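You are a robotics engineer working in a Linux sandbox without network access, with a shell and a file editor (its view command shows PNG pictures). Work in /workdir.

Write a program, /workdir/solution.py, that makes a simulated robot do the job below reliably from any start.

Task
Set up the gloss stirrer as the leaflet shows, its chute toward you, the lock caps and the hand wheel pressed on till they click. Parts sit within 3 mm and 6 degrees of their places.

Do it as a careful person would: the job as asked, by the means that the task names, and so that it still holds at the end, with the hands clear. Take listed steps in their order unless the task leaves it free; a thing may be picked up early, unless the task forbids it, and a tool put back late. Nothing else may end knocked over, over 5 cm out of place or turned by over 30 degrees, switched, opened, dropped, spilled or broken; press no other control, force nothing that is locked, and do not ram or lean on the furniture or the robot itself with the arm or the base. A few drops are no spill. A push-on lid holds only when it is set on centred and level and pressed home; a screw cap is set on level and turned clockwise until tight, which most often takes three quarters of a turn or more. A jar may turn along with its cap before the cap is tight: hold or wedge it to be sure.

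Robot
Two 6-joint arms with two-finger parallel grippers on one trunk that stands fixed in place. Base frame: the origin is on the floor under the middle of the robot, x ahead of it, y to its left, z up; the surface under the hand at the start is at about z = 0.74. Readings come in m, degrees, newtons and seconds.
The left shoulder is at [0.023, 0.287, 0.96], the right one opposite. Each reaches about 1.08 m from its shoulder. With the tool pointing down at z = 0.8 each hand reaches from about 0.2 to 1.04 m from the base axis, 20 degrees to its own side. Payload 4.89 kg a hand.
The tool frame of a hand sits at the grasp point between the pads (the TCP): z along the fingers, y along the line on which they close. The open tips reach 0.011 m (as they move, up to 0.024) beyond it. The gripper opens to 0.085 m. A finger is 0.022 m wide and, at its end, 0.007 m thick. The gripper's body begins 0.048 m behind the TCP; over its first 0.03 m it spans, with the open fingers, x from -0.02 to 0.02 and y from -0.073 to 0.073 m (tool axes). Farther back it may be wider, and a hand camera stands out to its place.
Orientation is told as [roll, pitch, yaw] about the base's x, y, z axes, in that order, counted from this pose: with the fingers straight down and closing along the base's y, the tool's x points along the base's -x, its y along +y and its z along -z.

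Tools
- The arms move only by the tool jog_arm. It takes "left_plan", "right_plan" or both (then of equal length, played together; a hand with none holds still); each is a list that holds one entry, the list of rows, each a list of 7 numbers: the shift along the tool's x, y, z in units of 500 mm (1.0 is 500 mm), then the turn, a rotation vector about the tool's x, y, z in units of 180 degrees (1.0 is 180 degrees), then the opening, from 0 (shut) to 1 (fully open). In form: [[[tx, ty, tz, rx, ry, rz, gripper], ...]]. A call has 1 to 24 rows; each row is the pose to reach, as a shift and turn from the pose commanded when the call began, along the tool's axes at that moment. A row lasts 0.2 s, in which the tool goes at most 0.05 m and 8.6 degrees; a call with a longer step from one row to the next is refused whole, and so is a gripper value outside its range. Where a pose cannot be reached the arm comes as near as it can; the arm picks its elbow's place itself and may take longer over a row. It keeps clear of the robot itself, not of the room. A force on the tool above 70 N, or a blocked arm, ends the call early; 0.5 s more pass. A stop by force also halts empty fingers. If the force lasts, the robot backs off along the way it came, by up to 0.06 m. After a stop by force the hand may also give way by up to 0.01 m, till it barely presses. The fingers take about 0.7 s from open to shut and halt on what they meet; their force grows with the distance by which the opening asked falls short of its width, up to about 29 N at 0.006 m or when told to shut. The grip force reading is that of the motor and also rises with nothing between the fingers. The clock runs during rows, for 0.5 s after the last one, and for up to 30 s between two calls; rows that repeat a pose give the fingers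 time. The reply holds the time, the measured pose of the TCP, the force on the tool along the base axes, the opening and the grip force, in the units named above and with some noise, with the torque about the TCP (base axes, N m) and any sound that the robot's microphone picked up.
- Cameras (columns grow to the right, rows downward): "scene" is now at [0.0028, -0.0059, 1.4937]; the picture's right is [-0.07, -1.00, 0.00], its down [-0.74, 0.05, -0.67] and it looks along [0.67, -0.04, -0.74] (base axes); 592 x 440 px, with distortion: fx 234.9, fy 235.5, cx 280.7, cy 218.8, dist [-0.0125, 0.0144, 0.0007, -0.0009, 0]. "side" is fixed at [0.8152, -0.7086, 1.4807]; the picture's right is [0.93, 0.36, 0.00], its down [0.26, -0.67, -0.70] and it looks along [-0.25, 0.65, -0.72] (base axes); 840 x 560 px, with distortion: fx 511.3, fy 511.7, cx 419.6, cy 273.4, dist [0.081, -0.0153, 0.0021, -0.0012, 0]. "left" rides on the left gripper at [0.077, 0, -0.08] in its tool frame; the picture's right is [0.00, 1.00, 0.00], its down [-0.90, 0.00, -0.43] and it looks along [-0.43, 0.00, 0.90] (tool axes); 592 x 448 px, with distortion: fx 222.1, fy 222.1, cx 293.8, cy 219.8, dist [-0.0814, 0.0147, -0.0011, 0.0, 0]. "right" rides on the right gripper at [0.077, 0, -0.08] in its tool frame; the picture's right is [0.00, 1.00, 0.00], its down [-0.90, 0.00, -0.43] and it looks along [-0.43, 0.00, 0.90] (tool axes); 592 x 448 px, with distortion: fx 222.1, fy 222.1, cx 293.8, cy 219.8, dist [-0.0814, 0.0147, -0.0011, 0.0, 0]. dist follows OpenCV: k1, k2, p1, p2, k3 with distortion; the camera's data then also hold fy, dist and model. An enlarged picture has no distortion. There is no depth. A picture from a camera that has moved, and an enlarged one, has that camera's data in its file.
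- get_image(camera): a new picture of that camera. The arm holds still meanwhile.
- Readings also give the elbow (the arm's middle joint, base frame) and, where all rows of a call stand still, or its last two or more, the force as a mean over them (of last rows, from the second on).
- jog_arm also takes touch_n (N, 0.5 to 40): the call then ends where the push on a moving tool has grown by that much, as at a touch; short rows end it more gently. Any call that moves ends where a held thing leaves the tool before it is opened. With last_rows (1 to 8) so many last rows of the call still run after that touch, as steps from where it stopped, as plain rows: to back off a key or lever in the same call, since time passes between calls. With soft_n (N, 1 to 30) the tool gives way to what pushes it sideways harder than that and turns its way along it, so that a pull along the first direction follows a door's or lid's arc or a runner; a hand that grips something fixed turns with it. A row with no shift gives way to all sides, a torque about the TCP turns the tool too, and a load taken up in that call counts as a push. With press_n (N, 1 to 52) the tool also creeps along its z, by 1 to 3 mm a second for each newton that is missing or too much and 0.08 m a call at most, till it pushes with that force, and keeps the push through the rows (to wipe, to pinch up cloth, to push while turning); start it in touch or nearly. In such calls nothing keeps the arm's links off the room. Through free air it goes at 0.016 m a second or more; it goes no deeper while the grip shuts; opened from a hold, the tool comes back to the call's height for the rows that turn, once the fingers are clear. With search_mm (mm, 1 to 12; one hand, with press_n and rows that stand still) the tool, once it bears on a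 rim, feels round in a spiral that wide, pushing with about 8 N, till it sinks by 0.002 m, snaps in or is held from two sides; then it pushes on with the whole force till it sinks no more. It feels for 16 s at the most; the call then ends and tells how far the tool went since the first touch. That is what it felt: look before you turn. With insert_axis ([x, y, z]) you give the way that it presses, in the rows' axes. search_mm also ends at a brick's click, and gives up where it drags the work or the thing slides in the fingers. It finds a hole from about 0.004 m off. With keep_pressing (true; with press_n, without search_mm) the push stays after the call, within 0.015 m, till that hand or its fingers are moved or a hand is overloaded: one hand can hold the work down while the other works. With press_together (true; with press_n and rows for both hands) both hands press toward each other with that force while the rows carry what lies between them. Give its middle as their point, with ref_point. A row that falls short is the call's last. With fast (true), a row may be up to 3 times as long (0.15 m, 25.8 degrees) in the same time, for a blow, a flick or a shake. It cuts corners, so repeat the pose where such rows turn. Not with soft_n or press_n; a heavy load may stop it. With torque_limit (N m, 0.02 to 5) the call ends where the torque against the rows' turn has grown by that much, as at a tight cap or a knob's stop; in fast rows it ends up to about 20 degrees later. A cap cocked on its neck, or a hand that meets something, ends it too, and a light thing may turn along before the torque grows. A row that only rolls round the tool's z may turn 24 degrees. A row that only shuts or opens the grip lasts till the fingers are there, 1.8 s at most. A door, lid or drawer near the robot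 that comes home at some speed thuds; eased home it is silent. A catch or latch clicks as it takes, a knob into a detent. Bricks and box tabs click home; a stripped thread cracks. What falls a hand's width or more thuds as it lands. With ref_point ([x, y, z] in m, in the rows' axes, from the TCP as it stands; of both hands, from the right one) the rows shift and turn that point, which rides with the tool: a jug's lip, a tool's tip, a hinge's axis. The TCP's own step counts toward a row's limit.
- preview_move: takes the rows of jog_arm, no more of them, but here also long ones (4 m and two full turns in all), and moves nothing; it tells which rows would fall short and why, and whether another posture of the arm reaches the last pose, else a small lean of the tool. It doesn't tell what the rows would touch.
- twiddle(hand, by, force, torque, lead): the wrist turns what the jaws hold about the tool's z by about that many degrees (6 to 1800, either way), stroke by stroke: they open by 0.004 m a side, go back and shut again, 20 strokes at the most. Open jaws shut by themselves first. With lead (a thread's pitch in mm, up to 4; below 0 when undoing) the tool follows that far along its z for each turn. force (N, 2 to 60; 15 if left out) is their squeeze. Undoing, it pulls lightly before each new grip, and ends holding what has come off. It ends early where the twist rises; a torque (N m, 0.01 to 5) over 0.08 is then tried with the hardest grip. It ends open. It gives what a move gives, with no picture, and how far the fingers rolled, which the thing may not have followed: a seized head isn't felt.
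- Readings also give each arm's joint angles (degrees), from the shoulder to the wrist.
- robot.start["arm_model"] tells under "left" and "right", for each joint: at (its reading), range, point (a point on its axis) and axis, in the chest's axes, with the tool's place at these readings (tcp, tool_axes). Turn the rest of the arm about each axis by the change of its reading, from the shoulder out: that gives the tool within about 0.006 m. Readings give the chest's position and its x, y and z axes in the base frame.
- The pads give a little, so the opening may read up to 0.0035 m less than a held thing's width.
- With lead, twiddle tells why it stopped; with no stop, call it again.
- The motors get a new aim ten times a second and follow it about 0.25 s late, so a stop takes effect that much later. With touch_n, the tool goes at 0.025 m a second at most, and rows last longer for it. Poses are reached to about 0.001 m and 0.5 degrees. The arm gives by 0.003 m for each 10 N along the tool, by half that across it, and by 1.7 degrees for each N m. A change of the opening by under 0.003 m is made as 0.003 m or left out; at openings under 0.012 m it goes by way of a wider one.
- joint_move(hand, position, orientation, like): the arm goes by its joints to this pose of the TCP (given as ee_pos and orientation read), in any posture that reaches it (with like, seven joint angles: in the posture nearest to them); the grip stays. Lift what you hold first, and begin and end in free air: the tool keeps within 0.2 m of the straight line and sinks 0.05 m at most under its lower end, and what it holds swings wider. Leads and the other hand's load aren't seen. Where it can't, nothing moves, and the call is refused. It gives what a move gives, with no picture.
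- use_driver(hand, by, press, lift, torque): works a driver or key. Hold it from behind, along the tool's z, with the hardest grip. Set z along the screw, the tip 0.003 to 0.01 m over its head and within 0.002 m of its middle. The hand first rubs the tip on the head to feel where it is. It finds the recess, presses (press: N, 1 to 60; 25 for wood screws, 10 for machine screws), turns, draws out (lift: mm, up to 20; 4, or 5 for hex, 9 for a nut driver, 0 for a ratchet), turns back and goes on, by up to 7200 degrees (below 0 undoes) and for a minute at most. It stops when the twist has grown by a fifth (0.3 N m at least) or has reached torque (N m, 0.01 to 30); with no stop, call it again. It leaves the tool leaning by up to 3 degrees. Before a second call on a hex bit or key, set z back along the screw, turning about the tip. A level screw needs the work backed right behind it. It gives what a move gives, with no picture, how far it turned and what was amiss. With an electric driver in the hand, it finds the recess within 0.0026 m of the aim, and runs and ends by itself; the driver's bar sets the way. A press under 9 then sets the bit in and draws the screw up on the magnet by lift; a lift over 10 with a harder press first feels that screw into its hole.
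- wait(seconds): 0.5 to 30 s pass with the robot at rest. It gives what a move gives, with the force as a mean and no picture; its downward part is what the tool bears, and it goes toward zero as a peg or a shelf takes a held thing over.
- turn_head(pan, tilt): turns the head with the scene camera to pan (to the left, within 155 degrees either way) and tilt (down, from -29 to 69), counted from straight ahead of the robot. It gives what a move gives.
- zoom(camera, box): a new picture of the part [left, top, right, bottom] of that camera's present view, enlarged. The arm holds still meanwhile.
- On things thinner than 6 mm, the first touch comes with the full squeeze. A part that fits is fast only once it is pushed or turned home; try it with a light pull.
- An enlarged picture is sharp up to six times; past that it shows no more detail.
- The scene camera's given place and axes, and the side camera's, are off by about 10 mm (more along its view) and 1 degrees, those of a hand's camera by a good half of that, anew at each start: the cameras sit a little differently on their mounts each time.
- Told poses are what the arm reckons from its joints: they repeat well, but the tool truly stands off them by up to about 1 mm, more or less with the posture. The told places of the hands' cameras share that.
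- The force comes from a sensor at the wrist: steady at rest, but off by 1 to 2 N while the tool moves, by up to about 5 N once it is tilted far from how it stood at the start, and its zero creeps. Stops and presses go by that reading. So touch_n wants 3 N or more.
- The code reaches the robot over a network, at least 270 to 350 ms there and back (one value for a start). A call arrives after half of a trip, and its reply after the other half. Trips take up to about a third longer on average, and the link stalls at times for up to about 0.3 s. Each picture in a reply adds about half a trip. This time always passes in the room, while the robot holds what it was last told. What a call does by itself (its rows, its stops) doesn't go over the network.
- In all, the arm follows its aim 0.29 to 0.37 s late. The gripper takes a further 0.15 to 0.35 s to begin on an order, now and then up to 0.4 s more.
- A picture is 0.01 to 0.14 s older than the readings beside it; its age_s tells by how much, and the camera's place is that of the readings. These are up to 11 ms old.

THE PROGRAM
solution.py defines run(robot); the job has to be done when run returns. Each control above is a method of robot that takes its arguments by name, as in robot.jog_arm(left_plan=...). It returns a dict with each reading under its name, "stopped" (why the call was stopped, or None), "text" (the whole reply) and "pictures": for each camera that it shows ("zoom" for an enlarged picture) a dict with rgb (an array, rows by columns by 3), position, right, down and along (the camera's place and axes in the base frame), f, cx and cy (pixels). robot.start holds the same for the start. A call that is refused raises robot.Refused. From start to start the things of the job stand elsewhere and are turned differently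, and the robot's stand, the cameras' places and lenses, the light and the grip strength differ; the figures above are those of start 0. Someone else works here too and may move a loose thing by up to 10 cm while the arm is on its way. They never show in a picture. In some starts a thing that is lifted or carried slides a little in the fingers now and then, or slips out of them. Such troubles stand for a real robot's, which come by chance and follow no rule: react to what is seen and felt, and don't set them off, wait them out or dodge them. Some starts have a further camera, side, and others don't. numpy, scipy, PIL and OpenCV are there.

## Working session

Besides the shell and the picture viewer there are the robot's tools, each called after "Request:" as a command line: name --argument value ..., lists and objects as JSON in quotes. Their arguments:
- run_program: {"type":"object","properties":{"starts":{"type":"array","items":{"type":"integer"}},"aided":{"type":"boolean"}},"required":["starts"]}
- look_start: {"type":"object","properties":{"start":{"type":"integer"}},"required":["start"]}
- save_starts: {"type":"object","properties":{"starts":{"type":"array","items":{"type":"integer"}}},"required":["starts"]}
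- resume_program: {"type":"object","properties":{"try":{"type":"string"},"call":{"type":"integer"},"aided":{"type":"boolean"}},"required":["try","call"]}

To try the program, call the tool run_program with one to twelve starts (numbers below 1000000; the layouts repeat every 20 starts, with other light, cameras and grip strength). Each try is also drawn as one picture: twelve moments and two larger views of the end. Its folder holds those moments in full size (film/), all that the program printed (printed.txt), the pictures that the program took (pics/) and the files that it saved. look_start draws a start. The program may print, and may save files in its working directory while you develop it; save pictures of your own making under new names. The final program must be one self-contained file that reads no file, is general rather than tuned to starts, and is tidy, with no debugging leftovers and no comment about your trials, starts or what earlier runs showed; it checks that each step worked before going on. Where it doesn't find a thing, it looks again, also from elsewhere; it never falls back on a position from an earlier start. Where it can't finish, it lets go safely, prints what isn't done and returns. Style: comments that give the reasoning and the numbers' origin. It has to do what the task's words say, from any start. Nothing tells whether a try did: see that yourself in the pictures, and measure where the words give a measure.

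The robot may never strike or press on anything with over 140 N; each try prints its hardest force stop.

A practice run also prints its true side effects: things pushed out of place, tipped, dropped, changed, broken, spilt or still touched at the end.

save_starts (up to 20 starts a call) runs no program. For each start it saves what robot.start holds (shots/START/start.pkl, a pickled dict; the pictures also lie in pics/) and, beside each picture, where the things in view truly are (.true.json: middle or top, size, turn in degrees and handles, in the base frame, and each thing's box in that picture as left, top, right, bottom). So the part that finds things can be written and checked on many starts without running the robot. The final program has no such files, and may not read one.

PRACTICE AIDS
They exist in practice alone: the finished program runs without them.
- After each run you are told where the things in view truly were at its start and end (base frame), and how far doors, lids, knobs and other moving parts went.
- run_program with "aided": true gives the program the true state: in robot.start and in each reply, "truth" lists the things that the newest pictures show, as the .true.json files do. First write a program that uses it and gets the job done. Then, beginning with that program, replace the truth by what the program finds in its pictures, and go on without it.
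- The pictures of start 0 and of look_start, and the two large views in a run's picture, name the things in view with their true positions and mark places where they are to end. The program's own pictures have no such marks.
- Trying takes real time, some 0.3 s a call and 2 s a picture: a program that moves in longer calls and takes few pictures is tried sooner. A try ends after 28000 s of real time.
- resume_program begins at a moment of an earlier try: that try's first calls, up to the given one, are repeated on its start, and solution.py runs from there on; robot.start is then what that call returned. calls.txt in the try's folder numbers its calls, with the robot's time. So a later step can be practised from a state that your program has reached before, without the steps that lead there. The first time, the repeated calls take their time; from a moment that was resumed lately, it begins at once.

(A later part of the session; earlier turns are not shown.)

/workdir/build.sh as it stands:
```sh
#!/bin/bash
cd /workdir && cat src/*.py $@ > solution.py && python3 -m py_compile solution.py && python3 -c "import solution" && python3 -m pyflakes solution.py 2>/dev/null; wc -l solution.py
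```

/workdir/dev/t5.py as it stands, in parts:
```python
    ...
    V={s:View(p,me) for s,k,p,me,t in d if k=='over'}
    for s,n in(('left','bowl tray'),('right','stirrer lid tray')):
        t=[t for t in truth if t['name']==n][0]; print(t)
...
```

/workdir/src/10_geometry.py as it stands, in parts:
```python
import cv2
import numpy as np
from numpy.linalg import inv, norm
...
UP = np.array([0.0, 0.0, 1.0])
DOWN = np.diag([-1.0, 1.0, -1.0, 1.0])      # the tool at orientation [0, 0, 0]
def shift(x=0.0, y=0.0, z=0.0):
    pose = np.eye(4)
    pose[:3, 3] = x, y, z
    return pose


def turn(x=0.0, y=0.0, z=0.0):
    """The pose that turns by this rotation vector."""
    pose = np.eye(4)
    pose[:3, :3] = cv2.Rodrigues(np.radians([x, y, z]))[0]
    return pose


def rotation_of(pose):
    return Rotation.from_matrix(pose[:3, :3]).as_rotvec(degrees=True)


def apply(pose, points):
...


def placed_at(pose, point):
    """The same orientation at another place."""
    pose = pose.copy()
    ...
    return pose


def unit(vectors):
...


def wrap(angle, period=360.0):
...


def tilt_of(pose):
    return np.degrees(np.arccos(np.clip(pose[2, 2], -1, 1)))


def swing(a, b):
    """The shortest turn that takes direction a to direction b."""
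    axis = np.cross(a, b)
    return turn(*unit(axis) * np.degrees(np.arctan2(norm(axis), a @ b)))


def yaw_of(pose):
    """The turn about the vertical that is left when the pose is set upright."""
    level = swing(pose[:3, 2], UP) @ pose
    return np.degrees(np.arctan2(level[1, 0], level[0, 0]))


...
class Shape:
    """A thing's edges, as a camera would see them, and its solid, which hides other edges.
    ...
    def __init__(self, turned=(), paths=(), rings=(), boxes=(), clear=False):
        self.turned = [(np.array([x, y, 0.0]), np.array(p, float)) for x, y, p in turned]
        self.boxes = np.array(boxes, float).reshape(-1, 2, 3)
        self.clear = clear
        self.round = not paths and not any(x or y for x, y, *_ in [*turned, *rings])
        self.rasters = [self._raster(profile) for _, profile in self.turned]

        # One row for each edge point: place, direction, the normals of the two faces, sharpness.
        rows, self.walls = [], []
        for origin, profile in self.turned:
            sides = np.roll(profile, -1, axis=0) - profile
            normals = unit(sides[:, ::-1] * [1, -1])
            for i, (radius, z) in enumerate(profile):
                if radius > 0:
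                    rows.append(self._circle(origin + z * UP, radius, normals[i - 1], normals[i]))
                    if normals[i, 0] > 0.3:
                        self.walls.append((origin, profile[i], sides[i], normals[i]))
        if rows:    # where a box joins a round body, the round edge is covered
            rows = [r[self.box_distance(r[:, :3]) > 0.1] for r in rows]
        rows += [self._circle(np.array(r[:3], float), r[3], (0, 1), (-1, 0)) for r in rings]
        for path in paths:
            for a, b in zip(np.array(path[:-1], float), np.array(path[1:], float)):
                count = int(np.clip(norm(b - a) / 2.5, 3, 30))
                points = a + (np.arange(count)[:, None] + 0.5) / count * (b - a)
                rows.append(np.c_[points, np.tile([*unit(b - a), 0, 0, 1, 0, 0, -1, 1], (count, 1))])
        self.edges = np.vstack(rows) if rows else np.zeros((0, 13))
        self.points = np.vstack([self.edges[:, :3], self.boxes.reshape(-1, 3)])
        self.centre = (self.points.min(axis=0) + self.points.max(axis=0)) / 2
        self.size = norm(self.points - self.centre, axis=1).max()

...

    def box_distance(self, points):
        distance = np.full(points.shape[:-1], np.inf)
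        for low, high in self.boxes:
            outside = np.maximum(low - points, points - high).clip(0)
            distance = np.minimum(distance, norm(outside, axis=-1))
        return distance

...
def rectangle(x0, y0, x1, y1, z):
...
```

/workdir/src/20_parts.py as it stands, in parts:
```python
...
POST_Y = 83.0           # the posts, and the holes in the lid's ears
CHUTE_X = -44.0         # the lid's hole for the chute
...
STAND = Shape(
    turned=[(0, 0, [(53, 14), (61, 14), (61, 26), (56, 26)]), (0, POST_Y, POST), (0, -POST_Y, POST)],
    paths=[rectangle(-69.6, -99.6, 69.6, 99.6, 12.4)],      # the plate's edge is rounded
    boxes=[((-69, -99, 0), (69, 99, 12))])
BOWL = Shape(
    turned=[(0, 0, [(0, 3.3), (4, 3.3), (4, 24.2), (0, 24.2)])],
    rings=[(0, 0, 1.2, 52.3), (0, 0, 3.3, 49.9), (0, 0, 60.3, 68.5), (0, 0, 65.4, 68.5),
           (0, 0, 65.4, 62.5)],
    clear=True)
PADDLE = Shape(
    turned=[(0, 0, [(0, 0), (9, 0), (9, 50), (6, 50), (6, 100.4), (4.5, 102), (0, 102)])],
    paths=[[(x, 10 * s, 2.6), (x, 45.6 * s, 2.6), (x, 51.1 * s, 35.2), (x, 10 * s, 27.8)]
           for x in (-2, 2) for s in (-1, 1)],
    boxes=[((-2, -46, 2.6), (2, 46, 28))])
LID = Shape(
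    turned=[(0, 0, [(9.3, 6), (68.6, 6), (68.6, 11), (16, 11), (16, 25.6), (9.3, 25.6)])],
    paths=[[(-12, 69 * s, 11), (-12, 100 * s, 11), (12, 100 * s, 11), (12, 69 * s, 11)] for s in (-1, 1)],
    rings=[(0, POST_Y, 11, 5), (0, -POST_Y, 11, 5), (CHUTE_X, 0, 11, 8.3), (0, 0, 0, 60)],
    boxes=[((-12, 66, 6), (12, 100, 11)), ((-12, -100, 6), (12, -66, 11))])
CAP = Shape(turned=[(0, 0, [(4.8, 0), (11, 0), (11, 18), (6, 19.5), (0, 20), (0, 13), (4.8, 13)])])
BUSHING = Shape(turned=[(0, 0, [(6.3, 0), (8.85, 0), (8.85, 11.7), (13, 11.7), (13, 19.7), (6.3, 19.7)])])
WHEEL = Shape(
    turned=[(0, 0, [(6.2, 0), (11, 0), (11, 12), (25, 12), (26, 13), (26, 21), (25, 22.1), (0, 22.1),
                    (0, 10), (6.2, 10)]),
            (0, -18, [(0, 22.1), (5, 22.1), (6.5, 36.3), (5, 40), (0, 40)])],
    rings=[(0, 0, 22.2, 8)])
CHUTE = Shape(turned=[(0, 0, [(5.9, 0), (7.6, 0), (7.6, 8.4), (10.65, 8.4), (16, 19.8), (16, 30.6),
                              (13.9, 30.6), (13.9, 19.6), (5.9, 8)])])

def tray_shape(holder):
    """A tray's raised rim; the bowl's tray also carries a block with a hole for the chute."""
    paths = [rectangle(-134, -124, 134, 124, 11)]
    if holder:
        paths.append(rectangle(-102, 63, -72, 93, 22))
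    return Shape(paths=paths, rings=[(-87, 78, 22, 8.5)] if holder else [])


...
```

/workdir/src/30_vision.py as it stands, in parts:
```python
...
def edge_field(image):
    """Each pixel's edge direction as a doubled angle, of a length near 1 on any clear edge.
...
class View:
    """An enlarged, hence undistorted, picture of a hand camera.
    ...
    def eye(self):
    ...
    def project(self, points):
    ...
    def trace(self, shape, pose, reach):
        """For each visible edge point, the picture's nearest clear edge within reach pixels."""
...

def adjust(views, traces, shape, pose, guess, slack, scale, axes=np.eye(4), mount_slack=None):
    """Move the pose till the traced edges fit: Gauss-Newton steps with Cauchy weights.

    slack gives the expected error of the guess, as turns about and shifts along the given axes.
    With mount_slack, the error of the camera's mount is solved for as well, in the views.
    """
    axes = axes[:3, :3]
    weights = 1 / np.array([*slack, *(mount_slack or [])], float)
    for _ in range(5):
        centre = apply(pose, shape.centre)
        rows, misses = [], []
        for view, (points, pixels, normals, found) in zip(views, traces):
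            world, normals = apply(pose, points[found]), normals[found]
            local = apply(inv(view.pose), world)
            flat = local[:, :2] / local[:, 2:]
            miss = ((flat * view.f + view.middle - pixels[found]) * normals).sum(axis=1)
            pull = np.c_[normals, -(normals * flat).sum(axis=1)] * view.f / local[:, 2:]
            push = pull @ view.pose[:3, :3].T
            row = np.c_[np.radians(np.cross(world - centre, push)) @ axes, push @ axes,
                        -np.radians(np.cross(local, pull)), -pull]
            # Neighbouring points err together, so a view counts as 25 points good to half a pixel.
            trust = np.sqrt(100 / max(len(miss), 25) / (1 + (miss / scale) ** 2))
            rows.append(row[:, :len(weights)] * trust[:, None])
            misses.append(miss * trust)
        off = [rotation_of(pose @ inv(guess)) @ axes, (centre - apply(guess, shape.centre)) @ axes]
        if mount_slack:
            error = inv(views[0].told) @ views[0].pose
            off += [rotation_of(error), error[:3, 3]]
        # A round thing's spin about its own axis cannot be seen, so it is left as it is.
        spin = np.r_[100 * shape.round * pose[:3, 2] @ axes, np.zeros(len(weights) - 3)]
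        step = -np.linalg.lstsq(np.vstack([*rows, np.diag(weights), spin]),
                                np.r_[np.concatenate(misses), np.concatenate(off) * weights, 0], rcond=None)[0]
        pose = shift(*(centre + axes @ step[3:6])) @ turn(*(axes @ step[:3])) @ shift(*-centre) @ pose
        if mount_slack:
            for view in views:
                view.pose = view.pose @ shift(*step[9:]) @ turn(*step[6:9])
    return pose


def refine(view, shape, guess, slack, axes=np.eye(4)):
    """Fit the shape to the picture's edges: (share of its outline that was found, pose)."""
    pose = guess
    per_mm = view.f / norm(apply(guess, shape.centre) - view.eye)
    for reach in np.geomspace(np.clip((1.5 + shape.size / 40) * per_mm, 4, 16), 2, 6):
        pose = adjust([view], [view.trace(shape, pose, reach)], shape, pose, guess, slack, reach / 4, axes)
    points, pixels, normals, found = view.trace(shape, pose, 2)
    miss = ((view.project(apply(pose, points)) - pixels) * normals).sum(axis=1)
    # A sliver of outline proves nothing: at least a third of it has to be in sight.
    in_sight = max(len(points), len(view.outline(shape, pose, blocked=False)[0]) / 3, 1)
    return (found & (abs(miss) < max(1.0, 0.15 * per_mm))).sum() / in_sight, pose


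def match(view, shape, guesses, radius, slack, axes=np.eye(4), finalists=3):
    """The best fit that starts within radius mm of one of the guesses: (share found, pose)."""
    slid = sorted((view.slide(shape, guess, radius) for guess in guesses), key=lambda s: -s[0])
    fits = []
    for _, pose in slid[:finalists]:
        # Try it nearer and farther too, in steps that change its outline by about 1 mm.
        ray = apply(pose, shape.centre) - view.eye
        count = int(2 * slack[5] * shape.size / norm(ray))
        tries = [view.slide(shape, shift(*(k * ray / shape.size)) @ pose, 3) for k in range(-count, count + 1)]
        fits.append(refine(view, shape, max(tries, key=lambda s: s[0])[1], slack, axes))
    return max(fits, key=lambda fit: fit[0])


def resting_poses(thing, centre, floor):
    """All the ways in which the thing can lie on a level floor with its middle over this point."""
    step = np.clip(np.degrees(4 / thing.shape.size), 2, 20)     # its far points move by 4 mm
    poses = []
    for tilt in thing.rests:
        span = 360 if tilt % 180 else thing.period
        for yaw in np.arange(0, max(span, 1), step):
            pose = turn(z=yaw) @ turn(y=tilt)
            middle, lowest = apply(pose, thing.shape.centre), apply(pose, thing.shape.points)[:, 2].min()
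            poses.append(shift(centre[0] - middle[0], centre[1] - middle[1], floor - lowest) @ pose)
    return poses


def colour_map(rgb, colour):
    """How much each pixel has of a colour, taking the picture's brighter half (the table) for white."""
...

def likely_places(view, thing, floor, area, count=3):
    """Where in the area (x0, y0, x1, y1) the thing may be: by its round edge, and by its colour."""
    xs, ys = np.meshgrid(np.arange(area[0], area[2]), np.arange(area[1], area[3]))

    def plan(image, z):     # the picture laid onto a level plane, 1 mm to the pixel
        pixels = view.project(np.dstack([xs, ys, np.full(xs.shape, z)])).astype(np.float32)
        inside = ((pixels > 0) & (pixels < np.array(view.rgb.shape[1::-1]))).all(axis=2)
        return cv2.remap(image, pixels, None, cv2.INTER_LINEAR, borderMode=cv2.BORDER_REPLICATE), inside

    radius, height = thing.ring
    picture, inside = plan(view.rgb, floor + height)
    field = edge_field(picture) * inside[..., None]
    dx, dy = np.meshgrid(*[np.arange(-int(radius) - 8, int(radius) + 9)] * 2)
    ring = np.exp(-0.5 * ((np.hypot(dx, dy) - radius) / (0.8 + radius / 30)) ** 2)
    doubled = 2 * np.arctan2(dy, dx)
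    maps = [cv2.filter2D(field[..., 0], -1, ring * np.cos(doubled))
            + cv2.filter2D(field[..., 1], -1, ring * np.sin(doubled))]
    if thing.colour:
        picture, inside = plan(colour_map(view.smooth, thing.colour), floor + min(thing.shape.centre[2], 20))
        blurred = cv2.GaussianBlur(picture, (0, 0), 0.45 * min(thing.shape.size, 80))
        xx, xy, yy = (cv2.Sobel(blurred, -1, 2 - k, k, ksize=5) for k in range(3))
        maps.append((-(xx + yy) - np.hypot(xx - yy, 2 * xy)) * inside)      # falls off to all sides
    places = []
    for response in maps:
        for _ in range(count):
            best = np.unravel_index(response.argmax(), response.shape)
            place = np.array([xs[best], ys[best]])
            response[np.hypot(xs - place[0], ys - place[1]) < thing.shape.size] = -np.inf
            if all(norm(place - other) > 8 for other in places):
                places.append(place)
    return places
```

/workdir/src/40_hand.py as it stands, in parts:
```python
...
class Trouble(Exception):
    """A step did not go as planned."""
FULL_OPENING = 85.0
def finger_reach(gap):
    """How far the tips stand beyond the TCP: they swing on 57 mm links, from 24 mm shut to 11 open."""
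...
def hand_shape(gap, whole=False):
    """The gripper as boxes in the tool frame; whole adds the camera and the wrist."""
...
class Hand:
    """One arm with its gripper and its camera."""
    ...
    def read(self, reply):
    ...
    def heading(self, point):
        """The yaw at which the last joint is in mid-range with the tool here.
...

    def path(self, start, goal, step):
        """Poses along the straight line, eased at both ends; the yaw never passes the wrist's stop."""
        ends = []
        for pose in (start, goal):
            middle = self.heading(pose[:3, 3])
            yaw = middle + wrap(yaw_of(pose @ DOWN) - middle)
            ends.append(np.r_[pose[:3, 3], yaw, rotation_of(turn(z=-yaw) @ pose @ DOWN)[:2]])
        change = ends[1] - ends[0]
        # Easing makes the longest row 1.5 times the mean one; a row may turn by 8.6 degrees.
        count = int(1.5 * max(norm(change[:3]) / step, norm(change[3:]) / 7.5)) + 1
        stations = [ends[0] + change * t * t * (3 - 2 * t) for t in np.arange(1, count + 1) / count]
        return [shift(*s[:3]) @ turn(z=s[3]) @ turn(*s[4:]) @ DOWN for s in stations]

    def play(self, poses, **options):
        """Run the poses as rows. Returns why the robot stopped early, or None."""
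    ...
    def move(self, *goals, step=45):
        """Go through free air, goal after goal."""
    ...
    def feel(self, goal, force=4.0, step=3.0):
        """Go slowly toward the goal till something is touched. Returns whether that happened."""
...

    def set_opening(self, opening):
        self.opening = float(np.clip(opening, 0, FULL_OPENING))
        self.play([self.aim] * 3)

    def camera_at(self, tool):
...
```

View /tmp/a.png

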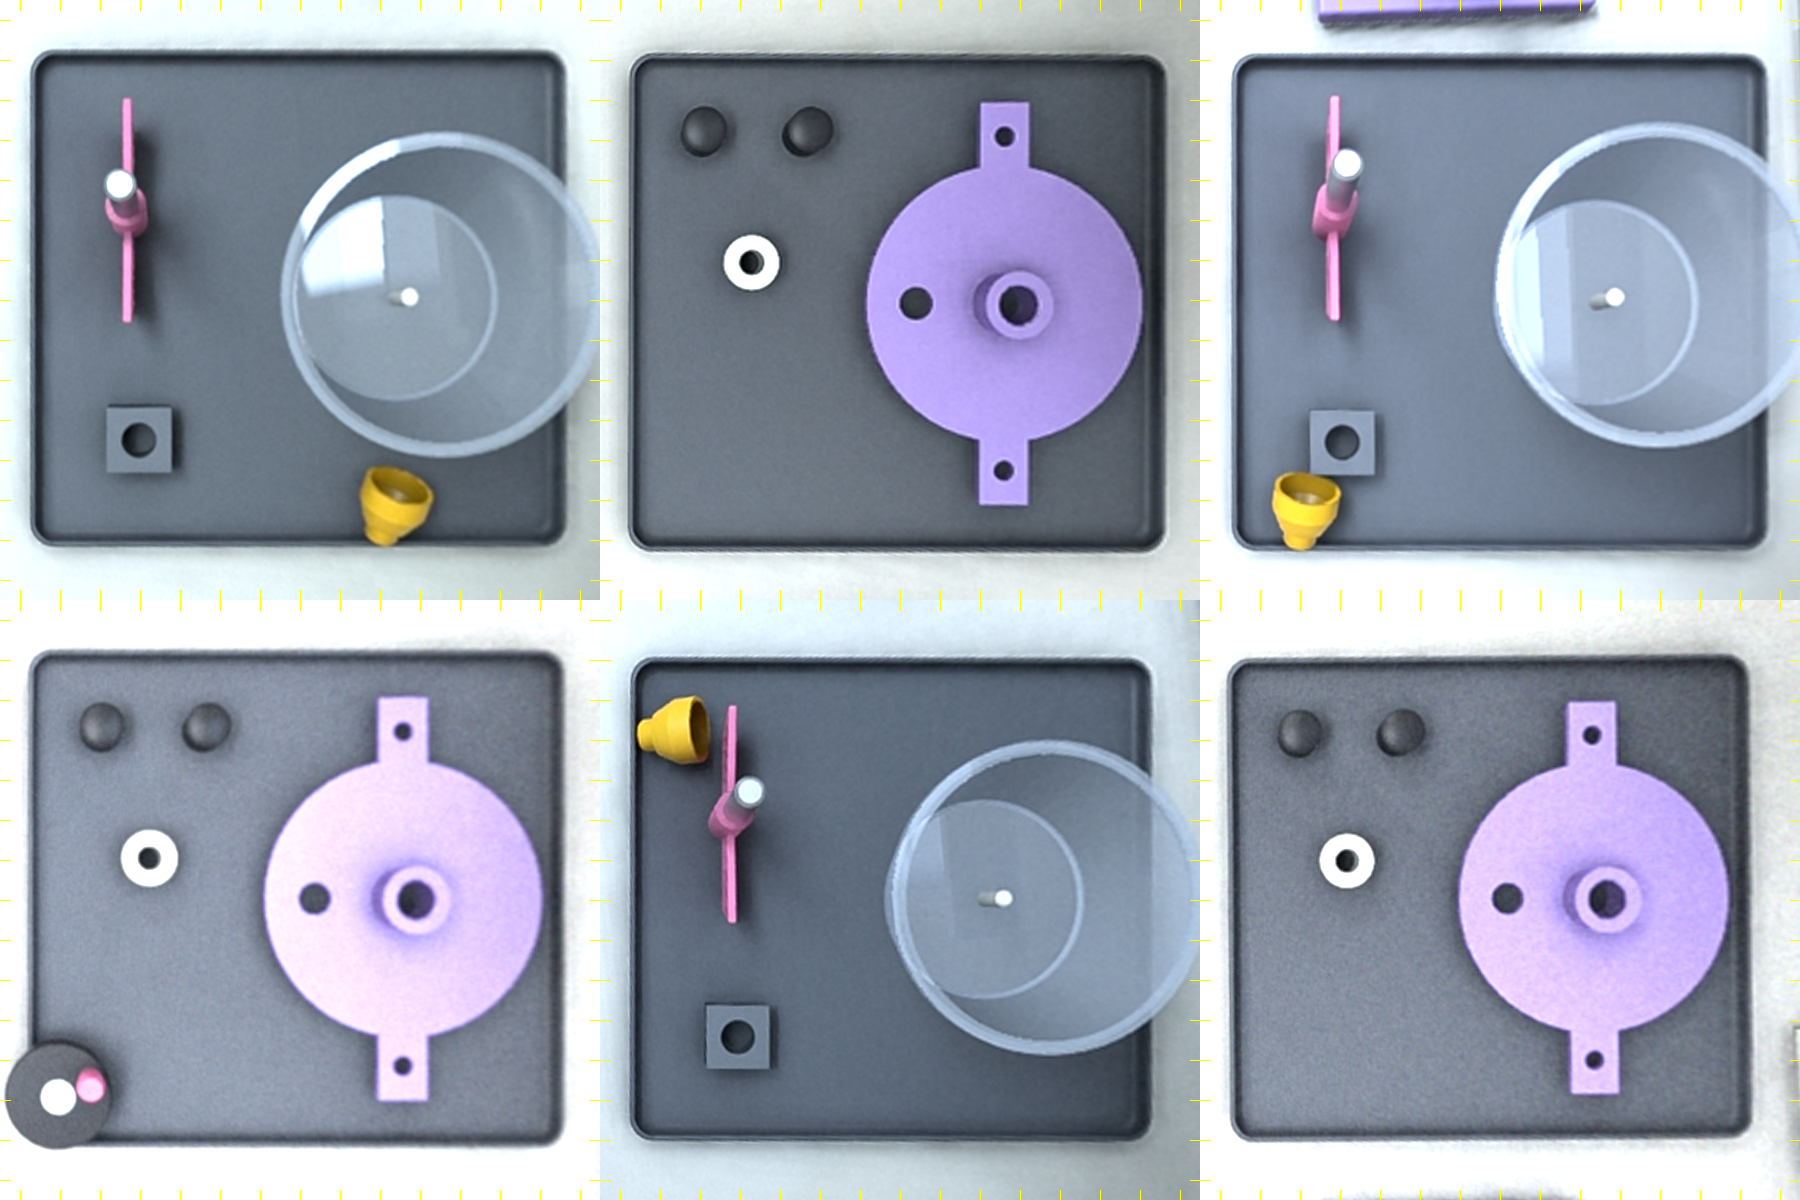

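```bash
cd /workdir && cp -r src /tmp/src_old && python3 - <<'E'
import re
g=open('src/10_geometry.py').read()
g=g.replace("import cv2\nimport numpy as np","from functools import cached_property\nfrom itertools import product\n\nimport cv2\nimport numpy as np")
g=g.replace('''def tilt_of(pose):
    return np.degrees(np.arccos(np.clip(pose[2, 2], -1, 1)))
''','''def angle_between(a, b):
    return np.degrees(np.arctan2(norm(np.cross(a, b)), a @ b))


def tilt_of(pose):
    return angle_between(pose[:3, 2], UP)
''')
g=g.replace('''    axis = np.cross(a, b)
    return turn(*unit(axis) * np.degrees(np.arctan2(norm(axis), a @ b)))
''','''    return turn(*unit(np.cross(a, b)) * angle_between(a, b))
''')
g=g.replace("count = int(np.clip(norm(b - a) / 2.5, 3, 30))","count = int(np.clip(norm(b - a) / 2.5, 3, 50))")
g=g.replace("self.points = np.vstack([self.edges[:, :3], self.boxes.reshape(-1, 3)])",
"corners = [corner for box in self.boxes for corner in product(*box.T)]\n        self.points = np.vstack([self.edges[:, :3], *corners])")
g=g.replace('''    def box_distance(self, points):''','''    @cached_property
    def skin(self):
        """Points all over the shape's upper side, close enough that no finger fits between them."""
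        tops = [[(x, y, high[2]) for x in np.arange(low[0], high[0], 4) for y in np.arange(low[1], high[1], 4)]
                for low, high in self.boxes]
        return np.vstack([self.points, *tops])

    def box_distance(self, points):''')
open('src/10_geometry.py','w').write(g)

p=open('src/20_parts.py').read()
p=p[:p.index("\n\ndef tray_shape")]+'''
RIM = [((-135, -125, 0), (-131, 125, 12)), ((131, -125, 0), (135, 125, 12)),
       ((-135, -125, 0), (135, -121, 12)), ((-135, 121, 0), (135, 125, 12))]
LID_TRAY = Shape(paths=[rectangle(-134, -124, 134, 124, 11)], boxes=RIM)
BOWL_TRAY = Shape(paths=[rectangle(-134, -124, 134, 124, 11), rectangle(-97, 52, -65, 84, 22)],
                  boxes=[*RIM, ((-97, 52, 0), (-65, 84, 22))])      # with a block to hold the chute
TRAY_FLOOR = 4.0

# What a part has to meet first, drawn in the frame of that part when it is on its seat.
BOWL_PIN = Shape(turned=[(0, 0, [(0, 0), (4, 0), (4, 20.9), (0, 20.9)])])
POST_TIP = Shape(turned=[(0, 0, [(0, 0), (4.5, 0), (4.5, 10.5), (3, 12), (0, 12)])])
SHAFT_IN_HUB = Shape(turned=[(0, 0, [(0, 12), (6, 12), (6, 29.8), (4.5, 31.4), (0, 31.4)])])
SHAFT_IN_BUSHING = Shape(turned=[(0, 0, [(0, 0), (6, 0), (6, 8.7), (4.5, 10.3), (0, 10.3)])])
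CHUTE_HOLE = Shape(rings=[(0, 0, 8.4, 8.3)])


class Thing:
    """Something on the table: its shape, how to spot it, and where it was last seen.

    colour  the colour map in which it shows as a blob
    ring    (radius, height) of its plainest round edge
    period  the turn about its axis after which it looks the same (0 if it is round)
    rests   the tilts at which it can lie on a flat top
    proof   the share of its outline that has to be found to believe a fit
    """

    def __init__(self, name, shape, colour=None, ring=None, period=0, rests=(0,), proof=0.65):
        self.name, self.shape, self.colour, self.ring = name, shape, colour, ring
        self.period, self.rests, self.proof = period, rests, proof
        self.pose = None

    @property
    def centre(self):
        return apply(self.pose, self.shape.centre)

    @property
    def points(self):
        return apply(self.pose, self.shape.points)


class Part(Thing):
    """A thing that goes onto the stirrer.

    side        +1 if it is laid out to the left of the stand, -1 to the right
    mate, seat  it belongs at mate.pose @ seat
    entry       how far above its seat it can first touch, and port the small thing it meets there
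    width       its width at the height waist, where it is gripped
    depth       how far the fingertips should reach past the waist
    clicks      it has to be pressed on
    """

    def __init__(self, name, shape, side, mate, seat, entry, width, waist, depth, port=None, clicks=False,
                 **looks):
        super().__init__(name, shape, **looks)
        self.side, self.mate, self.seat, self.entry, self.port = side, mate, seat, entry, port
        self.width, self.waist, self.depth, self.clicks = width, waist, depth, clicks
        self.fitted = False


def make_kit():
    """The stand, and the parts in the order of the leaflet's steps 2 to 8."""
    stand = Thing("stand", STAND, "purple", (58, 26), period=180)
    # The bowl is wider than the gripper opens, so it is carried by the pin in its middle.
    bowl = Part("bowl", BOWL, 1, stand, shift(z=14), entry=12, width=8, waist=16, depth=8,
                ring=(65.5, 65), proof=0.45)
    paddle = Part("paddle", PADDLE, 1, bowl, shift(z=3.3), entry=21, width=12, waist=86, depth=14,
                  port=BOWL_PIN, colour="pink", period=180, proof=0.55)
    lid = Part("lid", LID, -1, stand, shift(z=74), entry=40, width=32, waist=19, depth=5.5,
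               colour="purple", ring=(68.6, 11), period=360)
    caps = [Part(f"{name} lock cap", CAP, -1, lid, shift(0, y, 11), entry=12, width=22, waist=11, depth=6,
                 port=POST_TIP, clicks=True, colour="black", ring=(11, 18), rests=(0, 90, 180))
            for name, y in (("left", POST_Y), ("right", -POST_Y))]
    # The lid's hub is wider than the bushing's flange, so the fingertips must not reach below the flange.
    bushing = Part("bushing", BUSHING, -1, lid, shift(z=13.9), entry=32, width=26, waist=16, depth=3.5,
                   port=SHAFT_IN_HUB, colour="white", ring=(13, 19.7), rests=(0, 71, 90, 180))
    wheel = Part("hand wheel", WHEEL, -1, lid, shift(z=35), entry=11, width=52, waist=17, depth=8,
                 port=SHAFT_IN_BUSHING, clicks=True, colour="black", ring=(25.5, 21.5), period=360)
    chute = Part("chute", CHUTE, 1, lid, shift(CHUTE_X, 0, 2.6), entry=8.4, width=32, waist=25, depth=8,
                 port=CHUTE_HOLE, colour="yellow", ring=(15, 30.6), rests=(0, 68, 90, 180))
    return stand, [bowl, paddle, lid, *caps, bushing, wheel, chute]
'''
open('src/20_parts.py','w').write(p)

v=open('src/30_vision.py').read()
v=v.replace("scale, axes=np.eye(4), mount_slack=None","scale, mount_slack=None").replace("as turns about and shifts along the given axes","as turns about and shifts along the base axes")
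v=v.replace("    axes = axes[:3, :3]\n","")
v=v.replace("np.radians(np.cross(world - centre, push)) @ axes, push @ axes,\n                        -np.radians","np.radians(np.cross(world - centre, push)), push, -np.radians")
v=v.replace("rotation_of(pose @ inv(guess)) @ axes, (centre - apply(guess, shape.centre)) @ axes]","rotation_of(pose @ inv(guess)), centre - apply(guess, shape.centre)]")
v=v.replace("pose[:3, 2] @ axes,","pose[:3, 2],").replace("centre + axes @ step[3:6]","centre + step[3:6]").replace("turn(*(axes @ step[:3]))","turn(*step[:3])")
v=v.replace("slack, axes=np.eye(4)):","slack):").replace("reach / 4, axes)","reach / 4)").replace("slack, axes=np.eye(4), finalists=3","slack, finalists=3").replace("slack, axes))","slack))")
v=v.replace('''def resting_poses(''','''def pinned(view, shape, pose, expected):
    """The fit again, with the expected height and tilt if it agrees with them.

    One picture gives a thing's bearing very well, but its distance and tilt only to about 1 mm
    and 1.5 degrees. A known height is the better measure, unless the picture plainly denies it.
    """
    centre = apply(pose, shape.centre)
    rise = apply(expected, shape.centre)[2] - centre[2]
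    if abs(rise) > 2 or angle_between(pose[:3, 2], expected[:3, 2]) > 3:
        return pose
    ray = centre - view.eye
    guess = shift(*(centre + ray * rise / ray[2])) @ swing(pose[:3, 2], expected[:3, 2]) @ shift(*-centre) @ pose
    return refine(view, shape, guess, (0.02, 0.02, 3, 3, 3, 0.02))[1]


def resting_poses(''')
a=v.index("    radius, height = thing.ring"); b=v.index("    if thing.colour:")
v=v[:a]+'''    maps = []
    if thing.ring:
        radius, height = thing.ring
        picture, inside = plan(view.rgb, floor + height)
        field = edge_field(picture) * inside[..., None]
        dx, dy = np.meshgrid(*[np.arange(-int(radius) - 8, int(radius) + 9)] * 2)
        ring = np.exp(-0.5 * ((np.hypot(dx, dy) - radius) / (0.8 + radius / 30)) ** 2)
        doubled = 2 * np.arctan2(dy, dx)
        maps.append(cv2.filter2D(field[..., 0], -1, ring * np.cos(doubled))
                    + cv2.filter2D(field[..., 1], -1, ring * np.sin(doubled)))
'''+v[b:]
v=v.replace('''    for response in maps:
        for _ in range(count):
            best = np.unravel_index(response.argmax(), response.shape)
            place = np.array([xs[best], ys[best]])
            response[np.hypot(xs - place[0], ys - place[1]) < thing.shape.size] = -np.inf
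            if all(norm(place - other) > 8 for other in places):
                places.append(place)
''','''    for response in maps * count:
        best = np.unravel_index(response.argmax(), response.shape)
        place = np.array([xs[best], ys[best]])
        response[np.hypot(xs - place[0], ys - place[1]) < thing.shape.size] = -np.inf
        if all(norm(place - other) > 8 for other in places):
            places.append(place)
''')
v=v.replace('''def likely_places(''','''def has_colour(view, thing, pose):
    """Whether a brightly coloured thing's colour is there; black and white prove little."""
    if thing.colour in (None, "black", "white"):
        return True
    mask = np.zeros(view.rgb.shape[:2], np.uint8)
    hull = cv2.convexHull(view.project(apply(pose, thing.shape.points)).astype(np.int32))
    cv2.fillConvexPoly(mask, hull, 1)
    return mask.any() and (colour_map(view.smooth, thing.colour)[mask > 0] > 0.05).mean() > 0.04


def likely_places(''')
open('src/30_vision.py','w').write(v)

h=open('src/40_hand.py').read()
h=h.replace('''    def path(self, start, goal, step):''','''    def reaches(self, tool):
        """Whether the arm can take this pose, with a margin to its stretch and to the wrist's stop.

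        The wrist lies 242 mm behind the TCP and 100 mm beyond the end of the 817 mm arm.
        """
        x, y, z = apply(tool, [0, 0, -242]) - [60, 420 * self.sign, 960]
        stretch = np.hypot(np.sqrt(max(x * x + y * y - 127 ** 2, 0)) - 100, z)
        return 170 < stretch < 800 and abs(wrap(yaw_of(tool @ DOWN) - self.heading(tool[:3, 3]))) < 165

    def path(self, start, goal, step):''')
h=h.replace('''    def set_opening(self''','''    def press(self, force, **options):
        """Push along the tool for two seconds, or for as long as a search takes."""
        self.play([self.aim] * 10, press_n=force, **options)
        self.aim = self.tool

    def set_opening(self''')
open('src/40_hand.py','w').write(h)
E
cat > src/50_job.py <<'E'


# ---------------------------------------------------------------- the job

LYING = (10, 10, 10, 10, 10, 6)     # slack of a thing that may lean, or sit on a tray's rim
STEADY = (3, 3, 5, 10, 10, 4)       # slack of a thing that stands level


class Job:
    def __init__(self, robot):
        self.hands = {1: Hand(robot, "left"), -1: Hand(robot, "right")}
        self.hand = self.hands[1]       # the one at work; the other is parked
        self.stand, self.parts = make_kit()
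        self.trays = {1: Thing("bowl tray", BOWL_TRAY), -1: Thing("lid tray", LID_TRAY)}
        self.table = 740.0

    # ------------------------------------------------------------ what is where

    def known(self, but=None):
        if self.hand.held:
            self.hand.held.pose = self.hand.tool @ self.hand.grip
        return [t for t in (self.stand, *self.trays.values(), *self.parts) if t.pose is not None and t is not but]

    def floor_at(self, points):
        floor = np.full(np.shape(points)[:-1], self.table)
        for tray in self.trays.values():
            if tray.pose is not None:
                floor = floor + TRAY_FLOOR * (abs(apply(inv(tray.pose), points)[..., :2]) < (133, 123)).all(axis=-1)
        return floor

    def clearance(self, tool, shape, but):
        """How near a hand of this shape comes to the table and to the things on it."""
        points = np.vstack([apply(t.pose, t.shape.skin) for t in self.known(but)])
        points = apply(inv(tool), points[norm(points - tool[:3, 3], axis=1) < 200])
        corners = apply(tool, shape.points)
        return min(shape.box_distance(points).min(initial=99), (corners[:, 2] - self.floor_at(corners)).min())

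    # ------------------------------------------------------------ getting about

    def travel(self, goal):
        """Up, across and down, with the fingers and their load clear of all that stands on the way."""
        hand = self.hand
        body = hand_shape(hand.gap, whole=True).points
        if hand.held:
            body = np.vstack([body, apply(hand.grip, hand.held.shape.points)])
        way = hand.path(hand.aim, goal, 20)
        if norm((goal - hand.aim)[:2, 3]) < 10 and norm(rotation_of(inv(goal) @ hand.aim)) < 10:
            return hand.move(goal)
        top = self.table + 150      # the finished stirrer's height
        height = max(top + 15 - (body @ pose[2, :3]).min() for pose in [hand.aim, *way])
        ends = [placed_at(pose, [*pose[:2, 3], max(pose[2, 3], height)]) for pose in (hand.aim, goal)]
        hand.move(*ends, goal)

    def park(self):
        self.travel(shift(450, 450 * self.hand.sign, self.table + 320) @ DOWN)

    def use(self, side):
        if self.hand is not self.hands[side]:
            self.park()
            self.hand = self.hands[side]

    def face(self, point, distance, yaw=0, pitch=0):
        """The tool pose from which the camera sees the point at this distance, well above the fingers."""
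        tool = turn(z=yaw) @ turn(y=pitch) @ DOWN
        sight = tool[:3, :3] @ unit(np.array([-0.17, 0, 1]))
        return placed_at(tool, point - distance * sight - self.hand.camera_at(tool)[:3, 3])

    def look(self, point, radius, but=None):
        return self.hand.look(point, radius, [(t.shape, t.pose) for t in self.known(but)])

    # ------------------------------------------------------------ finding things

    def spot(self, view, thing, area):
        """Search the picture for the thing, and make sure of it in an enlarged one."""
        level = View.copy_of(view) if False else view
        for place in likely_places(view, thing, self.table + 2, area):
            if any(norm(place - other.centre[:2]) < 12 for other in self.known(thing) if other in self.parts):
                continue
            floor = self.floor_at([*place, 0])
            slack = LYING if len(thing.rests) > 1 else STEADY
            share, pose = match(view, thing.shape, resting_poses(thing, place, floor), 15, slack)
            if share < thing.proof - 0.15 or not has_colour(view, thing, pose):
                continue
            centre = apply(pose, thing.shape.centre)
            close = self.look(centre, thing.shape.size + 15, thing)
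            share, pose = match(close, thing.shape, [pose, *resting_poses(thing, centre, floor)], 8, slack, 6)
            if share > thing.proof:
                thing.pose = pose
                return True
        return False

    def find_stand(self):
        for x, y in (650, 0), (550, 100), (550, -100), (750, 0):
            middle = np.array([x, y, self.table])
            self.travel(self.face(middle, 380))
            if self.spot(self.look(middle, 260), self.stand, (x - 220, y - 260, x + 220, y + 260)):
                # Of its two like ends, +x is the one away from the robot.
                self.stand.pose = shift(*self.stand.pose[:3, 3]) @ turn(z=wrap(yaw_of(self.stand.pose), 180))
                return
        raise Trouble("the stand is not to be found")

    def calibrate(self):
        """Find how the camera sits on its mount: the stand must show at one place from all sides."""
        hand, pose = self.hand, self.stand.pose
        views, traces = [], []
        for distance, yaw, pitch in (340, 0, 0), (300, 70, -15), (260, 0, -30), (300, -70, -15), (260, 0, 0):
            tool = self.face(self.stand.centre, distance, yaw, pitch)
            if hand.reaches(tool):
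                hand.move(tool)
                view = hand.look(self.stand.centre, 100)
                share, fit = match(view, STAND, [pose], 35, (2, 2, 3, 10, 10, 15))
                if share > self.stand.proof:
                    views.append(view)
                    traces.append(view.trace(STAND, fit, 2))
        if len(views) < 3:
            raise Trouble(f"the {hand.side} camera does not show the stand clearly")
        for scale in 30, 3, 0.7:
            pose = adjust(views, traces, STAND, pose, self.stand.pose, (0.3, 0.3, 10, 50, 50, 50), scale,
                          mount_slack=(1, 1, 1, 10, 10, 10))
        hand.mount_error = inv(views[0].told) @ views[0].pose
        self.stand.pose = shift(*pose[:3, 3]) @ turn(z=yaw_of(pose))
        self.table = pose[2, 3]

    def overlook(self, x, y):
        """A wide picture of the table at this place, counted from the stand, and the area to search in it."""
        middle = self.stand.pose[:3, 3] + [x, y, 0]
        self.travel(self.face(middle, 400))
        far = min(middle[0] + 230, self.stand.pose[0, 3] + 190)     # the leaflet's pictures begin there
        return self.look(middle, 230), (middle[0] - 200, middle[1] - 240, far, middle[1] + 240)

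    def survey(self):
        """Find the tray and the parts on this hand's side, to know what the fingers must keep off."""
        side = self.hand.sign
        view, area = self.overlook(-50, 290 * side)
        tray = self.trays[side]
        guesses = [self.stand.pose @ shift(10, 280 * side) @ turn(z=yaw) for yaw in range(-30, 31, 2)]
        share, pose = match(view, tray.shape, guesses, 110, (0.1, 0.1, 5, 10, 10, 0.5))
        if share > 0.5:
            tray.pose = pose
        for part in self.parts:
            if part.side == side and not part.fitted:
                part.pose = None
                self.spot(view, part, area)

    def find(self, part, near=None):
        """Look for a part all over the table, first near the point where it went missing."""
        part.pose = None
        places = [(x, y * side) for side in (part.side, -part.side)
                  for x, y in ((-50, 290), (-200, 200), (-120, 460), (60, 180), (60, 420), (-120, 1))]
        if near is not None:
            places.insert(0, (near - self.stand.pose[:3, 3])[:2])
        for x, y in places:
            if abs(y) > 120:
                self.use(1 if y > 0 else -1)
            view, area = self.overlook(x, y)
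            view.blockers = [b for b in view.blockers if b[0] is not part.shape]
            if self.spot(view, part, area):
                return
        raise Trouble(f"the {part.name} is not to be found")

    def measure(self, thing, guess, radius, slack=STEADY):
        """A close look at a thing that should be near the guess: the picture and the pose, or None."""
        view = self.look(apply(guess, thing.shape.centre), thing.shape.size + radius, thing)
        share, pose = match(view, thing.shape, [guess], radius, slack)
        return view, (pose if share > thing.proof else None)

    # ------------------------------------------------------------ taking a part

    def grasps(self, part):
        """Tool orientations that close across the part's axis, each with its drawback."""
        axis = part.pose[:3, 2]
        if tilt_of(part.pose) < 25:
            for yaw in range(-180, 180, 10):
                tool = swing(UP, axis) @ turn(z=yaw) @ DOWN
                # On the stand the tool has the yaw that it has against the part, if that is not round.
                later = wrap(yaw - yaw_of(part.pose), part.period) if part.period else 0
                yield tool, (yaw / 90) ** 2 + (later / 90) ** 2
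            return
        for lean, bearing in [(0, 0), *product((12, 25), range(0, 360, 30))]:
            along = (turn(z=bearing) @ turn(y=lean) @ DOWN)[:3, 2]
            across = np.cross(axis, along)
            if norm(across) < 0.15:
                continue
            for sign in 1, -1:
                tool = np.eye(4)
                y = sign * unit(across)
                tool[:3, :3] = np.c_[np.cross(y, along), y, along]
                lean_needed = self.lean_to_right(inv(tool) @ part.pose)
                left_over = abs(lean_needed - np.clip(lean_needed, *LEANS))
                yield tool, abs(y[2]) * 3 + abs(lean_needed) / 60 + min(left_over, 30) / 15 + left_over / 60

    @staticmethod
    def lean_to_right(grip):
        """By how much the tool has to lean, camera up, to stand a part in this grip upright."""
        return np.degrees(np.arctan2(grip[0, 2], -grip[2, 2]))

    def plan_grasp(self, part):
        """The tool pose and the opening that leave most room: 4 mm is all the room that counts."""
        best = -np.inf, None, None
        waist = apply(part.pose, [0, 0, part.waist])
        shut = hand_shape(part.width, whole=True)
        opened = {spare: hand_shape(part.width + spare, whole=True) for spare in (14, 7)}
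        offsets = (0,) if tilt_of(part.pose) < 25 else (0, -5, 5)
        for tool, drawback in sorted(self.grasps(part), key=lambda grasp: grasp[1]):
            for less, aside, spare in product((0, 2, 4), offsets, opened):
                cost = drawback + 0.4 * less + 0.1 * abs(aside) + 0.1 * (14 - spare)
                pose = placed_at(tool, waist) @ shift(aside, 0, part.depth - less - finger_reach(part.width))
                if 8 - cost > best[0] and part.depth - less > 2 and self.hand.reaches(pose):
                    room = min(self.clearance(pose, shape, part) for shape in (shut, opened[spare]))
                    merit = 2 * min(room, 4) - cost - 10 * (room < 0.5)
                    if merit > best[0]:
                        best = merit, pose, part.width + spare
        if best[1] is None:
            raise Trouble(f"the {part.name} is out of reach")
        return best[1:]

    def pick(self, part):
        if part.pose is None:
            self.find(part)
        for _ in range(6):
            offset = part.centre[1] - self.stand.centre[1]
            self.use(part.side if abs(offset) < 120 else 1 if offset > 0 else -1)
            hand = self.hand
            tool, opening = self.plan_grasp(part)
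            above = part.points[:, 2].max() + 45 + finger_reach(opening) - tool[2, 3]
            hand.opening = opening
            self.travel(shift(z=above) @ tool)
            view, pose = self.measure(part, part.pose, 15, LYING if len(part.rests) > 1 else STEADY)
            if pose is None:
                self.find(part, near=part.centre)
                continue
            level = shift(z=float(self.floor_at(pose[:3, 3])))
            part.pose = pinned(view, part.shape, pose, level)
            planned, (tool, opening) = tool, self.plan_grasp(part)
            if norm((planned - tool)[:3, 3]) < 9 and norm(rotation_of(inv(planned) @ tool)) < 25:
                break
        else:
            raise Trouble(f"the {part.name} is not seen clearly enough to grip it")
        hand.opening = opening
        start = part.points[:, 2].max() + 6 + finger_reach(opening) - tool[2, 3]
        hand.move(shift(z=above) @ tool, shift(z=start) @ tool)
        if hand.feel(tool):
            if hand.tool[2, 3] - tool[2, 3] > 2.5:
                raise Trouble(f"the fingers met something on the way down to the {part.name}")
            hand.move(shift(z=1) @ hand.tool)
        hand.set_opening(0)
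        if not part.width - 5 < hand.gap < part.width + 3:
            hand.set_opening(opening)
            raise Trouble(f"the fingers missed the {part.name}")
        grip = inv(hand.tool) @ part.pose
        hand.held, hand.grip = part, shift(y=-apply(grip, [0, 0, part.waist])[1]) @ grip    # the jaws centre it
        hand.move(shift(z=35) @ hand.aim, step=15)
        self.check_grip()

    def check_grip(self):
        """Measure how the part sits in the fingers now."""
        hand, part = self.hand, self.hand.held
        view, pose = self.measure(part, hand.tool @ hand.grip, 10, (6, 6, 6, 5, 5, 4))
        if pose is None:
            raise Trouble(f"the {part.name} does not sit in the fingers as it should")
        hand.grip = inv(hand.tool) @ pinned(view, part.shape, pose, hand.tool @ hand.grip)

    def release(self):
        hand = self.hand
        hand.held.pose = hand.tool @ hand.grip
        width, hand.held = hand.held.width, None
        hand.set_opening(width + 10)
        hand.move(hand.aim @ shift(z=-12), shift(z=55) @ hand.aim @ shift(z=-12), step=15)

    def put_down(self):
        """Set the held part on a free spot in front of the stand, as upright as the wrist allows."""
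        hand, part = self.hand, self.hand.held
        lean = np.clip(self.lean_to_right(hand.grip), *LEANS)
        shape = hand_shape(FULL_OPENING, whole=True)
        others = np.vstack([t.points for t in self.known(part)])
        options = []
        for x, y in product((-200, -240), (0, 60, 120, 180, 240)):
            place = self.stand.pose[:3, 3] + [x, y * hand.sign, 0]
            # Leaning sideways, fingers inward, keeps the wrist's links high above the table.
            yaw = hand.heading(place) + 90 * hand.sign if abs(lean) > 20 else 0
            tool = turn(z=yaw) @ DOWN @ turn(y=lean)
            points = apply(tool @ hand.grip, part.shape.points)
            tool = placed_at(tool, place - [*points[:, :2].mean(axis=0), points[:, 2].min()])
            room = min(norm(others[:, :2] - place[:2], axis=1).min() - part.shape.size, 70)
            if hand.reaches(tool):
                options.append((room + 3 * min(self.clearance(shift(z=10) @ tool, shape, part), 10), tool))
        tool = max(options, key=lambda option: option[0])[1]
        self.travel(shift(z=12) @ tool)
        hand.feel(shift(z=-4) @ tool, step=2)
        self.release()

    # ------------------------------------------------------------ fitting a part

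    def seat_of(self, part):
        """Where the held part belongs, at the turn that asks least of the wrist."""
        goal = part.mate.pose @ part.seat
        yaw = yaw_of(goal @ inv(self.hand.grip) @ DOWN)
        return goal @ turn(z=(wrap(yaw, part.period) if part.period else 0) - yaw)

    def line_up(self, part):
        """Bring the part over its seat; returns the part's pose for entering, and the seat's."""
        hand, mate = self.hand, part.mate
        # From the side first, where the part does not hide what it goes onto.
        aside = min(part.shape.size, 70) + 10
        self.travel(shift(aside, 0, max(part.entry + 15, self.top() + 8 - self.seat_of(part)[2, 3]))
                    @ self.seat_of(part) @ inv(hand.grip))
        view, pose = self.measure(mate, mate.pose, 15)
        if pose is None:
            raise Trouble(f"the {mate.name} is not where it was")
        mate.pose = pinned(view, mate.shape, pose, mate.pose)
        self.check_grip()
        goal = self.seat_of(part)
        hover = shift(z=part.entry + 8) @ goal @ inv(hand.grip)
        hand.move(placed_at(hover, [*hover[:2, 3], hand.aim[2, 3]]), hover, step=20)
        self.check_grip()
        entering = goal = self.seat_of(part)
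        if part.port:
            port = Thing("port", part.port, proof=0.6)
            view = hand.look(apply(goal, part.port.centre), 20, [(part.shape, hand.tool @ hand.grip)])
            share, pose = match(view, part.port, [goal], 3.5, (0.02, 0.02, 0.02, 2, 2, 0.02))
            if share > 0.6:
                entering = pose
        return entering, goal

    def top(self):
        return max(t.points[:, 2].max() for t in (self.stand, *self.parts) if t is self.stand or t.fitted)

    def insert(self, part):
        hand = self.hand
        entering, goal = self.line_up(part)

        def height():
            return (hand.tool @ hand.grip)[2, 3] - goal[2, 3]

        hand.heard_click = False
        hand.move(shift(z=part.entry + 4) @ entering @ inv(hand.grip), step=5)
        hand.feel(shift(z=-3) @ entering @ inv(hand.grip), step=2)
        log("touch at", round(height(), 2))
        if height() > 1.5:
            hand.press(30 if part.clicks else 12, search_mm=3)
            log("after search", round(height(), 2))
        if part.clicks and not hand.heard_click:
            hand.press(35)
            log("after press", round(height(), 2))
        if height() > 4:
            hand.move(shift(z=part.entry + 8 - height()) @ hand.aim, step=8)
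            raise Trouble(f"the {part.name} did not go on")
        self.release()

    def sits_right(self, part):
        goal = part.mate.pose @ part.seat
        view, pose = self.measure(part, part.pose, 10)
        if pose is None:
            return False
        log("seated", (inv(goal) @ pose)[:3, 3], tilt_of(pose), yaw_of(pose))
        part.pose = pinned(view, part.shape, pose, goal)
        return norm((inv(goal) @ part.pose)[:3, 3]) < 5 and tilt_of(part.pose) < 4

    def back_off(self):
        """After a mishap: make sure of what is in the fingers, and go up into free air."""
        hand = self.hand
        if hand.held and hand.gap < hand.held.width - 5:
            lost, hand.held = hand.held, None
            lost.pose = None
        hand.move(shift(z=max(self.table + 200 - hand.tool[2, 3], 0)) @ hand.tool, step=20)

    def fit(self, part):
        for _ in range(4):
            try:
                if not self.hand.held:
                    self.pick(part)
                if abs(self.lean_to_right(self.hand.grip)) > 20:
                    self.put_down()
                    continue
                self.insert(part)
                part.fitted = self.sits_right(part)
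                if part.fitted:
                    return
            except Trouble as trouble:
                print(f"Trying again: {trouble}.")
                self.back_off()
        raise Trouble(f"the {part.name} could not be fitted")

    def work(self):
        self.hand = self.hands[-1]
        self.use(1)
        self.find_stand()
        for side in 1, -1:
            self.use(side)
            self.travel(self.face(self.stand.centre, 340))
            self.calibrate()
            self.survey()
        for part in self.parts:
            self.fit(part)
        self.park()


LEANS = (-25, 65)


def log(*a):
    pass


def run(robot):
    Job(robot).work()
E
sed -i '/level = View.copy_of/d' src/50_job.py
cat > dev/hook.py <<'E'


# ======== development hook
import pickle as _pk, time as _tm, os as _os
np.set_printoptions(suppress=True, precision=2, linewidth=220, legacy='1.25')
_LOG = open('log.txt', 'w'); _N = [0]; _VIEWS = []; _CALL = [0]
_NAMES = {id(v): k for k, v in list(globals().items()) if isinstance(v, Shape)}
def log(*a):
    print(*[round(float(x), 2) if isinstance(x, (float, np.floating)) else x for x in a], file=_LOG, flush=True)
def print_(*a):
    log('PRINT', *a)
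_match = match
def match(view, shape, guesses, radius, slack, finalists=3):
    t = _tm.time(); q, P = _match(view, shape, guesses, radius, slack, finalists); _N[0] += 1
    im = np.ascontiguousarray(view.rgb[..., ::-1]).astype(np.uint8)
    pts, px, n, found = view.trace(shape, P, 2)
    for a, e, f in zip(view.project(apply(P, pts)), px, found):
        cv2.circle(im, tuple(np.round(a * 16).astype(int).tolist()), 16, (0, 255, 0) if f and norm(a - e) < 1.3 else (0, 0, 255), -1, cv2.LINE_AA, 4)
    cv2.putText(im, '%d %s %.2f' % (_N[0], _NAMES.get(id(shape)), q), (2, 22), 0, 0.8, (0, 255, 255), 2, cv2.LINE_AA)
    cv2.imwrite('m%03d.jpg' % _N[0], im)
    _VIEWS.append(dict(n=_N[0], name=_NAMES.get(id(shape)), png=cv2.imencode('.png', view.rgb.astype(np.uint8))[1], f=view.f, middle=view.middle, told=view.told, pose=view.pose,
                       blockers=[(_NAMES.get(id(s)) or s.boxes, p) for s, p in view.blockers], guess=guesses[0], fit=P, q=q, radius=radius, slack=slack))
    d = apply(P, shape.centre) - apply(guesses[0], shape.centre)
    log(' m%d' % _N[0], _NAMES.get(id(shape)), q, P[:3, 3].round(1), 'tilt %.1f yaw %.1f' % (tilt_of(P), yaw_of(P)), 'd', d.round(2), '%.1fs' % (_tm.time() - t))
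    return q, P
class _R:
    def __init__(s, r): s.r = r; s.start = r.start; s.Refused = r.Refused
    def __getattr__(s, k):
        f = getattr(s.r, k)
        def g(**kw):
            o = f(**kw); _CALL[0] += 1
            opts = {a: b for a, b in kw.items() if not a.endswith('plan') and a not in ('box', 'camera')}
            extra = [l for l in o['text'].split('\n') if l and not l.startswith(('time_s', 'left_', 'right_', 'chest', 'head pan'))]
            if k == 'jog_arm':
                sd = 'left' if 'left_plan' in kw else 'right'
                if opts or o['stopped'] or 'click' in o['text'] or 'thud' in o['text'] or len(kw[sd + '_plan'][0]) == 3:
                    log('  c%d' % _CALL[0], 't%.0f' % o['time_s'], opts, np.array(o[sd + '_ee_pos']) * 1000, 'F', o[sd + '_force'], 'gap %.1f' % (o[sd + '_finger_gap'] * 1000), ' | '.join(extra)[:260])
            return o
        return g
def _wrap(name):
    f = getattr(Job, name)
    def g(self, *a, **k):
        log(name, *[getattr(x, 'name', '') for x in a], 'c%d' % _CALL[0])
        try: return f(self, *a, **k)
        except Trouble as t: log('TROUBLE in', name, t); raise
    setattr(Job, name, g)
for _n in ('pick', 'insert', 'put_down', 'find', 'survey', 'back_off', 'sits_right'): _wrap(_n)
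_run = run
def run(robot):
    try: _run(_R(robot))
    finally: _pk.dump(_VIEWS, open('views.pkl', 'wb'))
E
./build.sh dev/hook.py
```

```text
1174 solution.py
```

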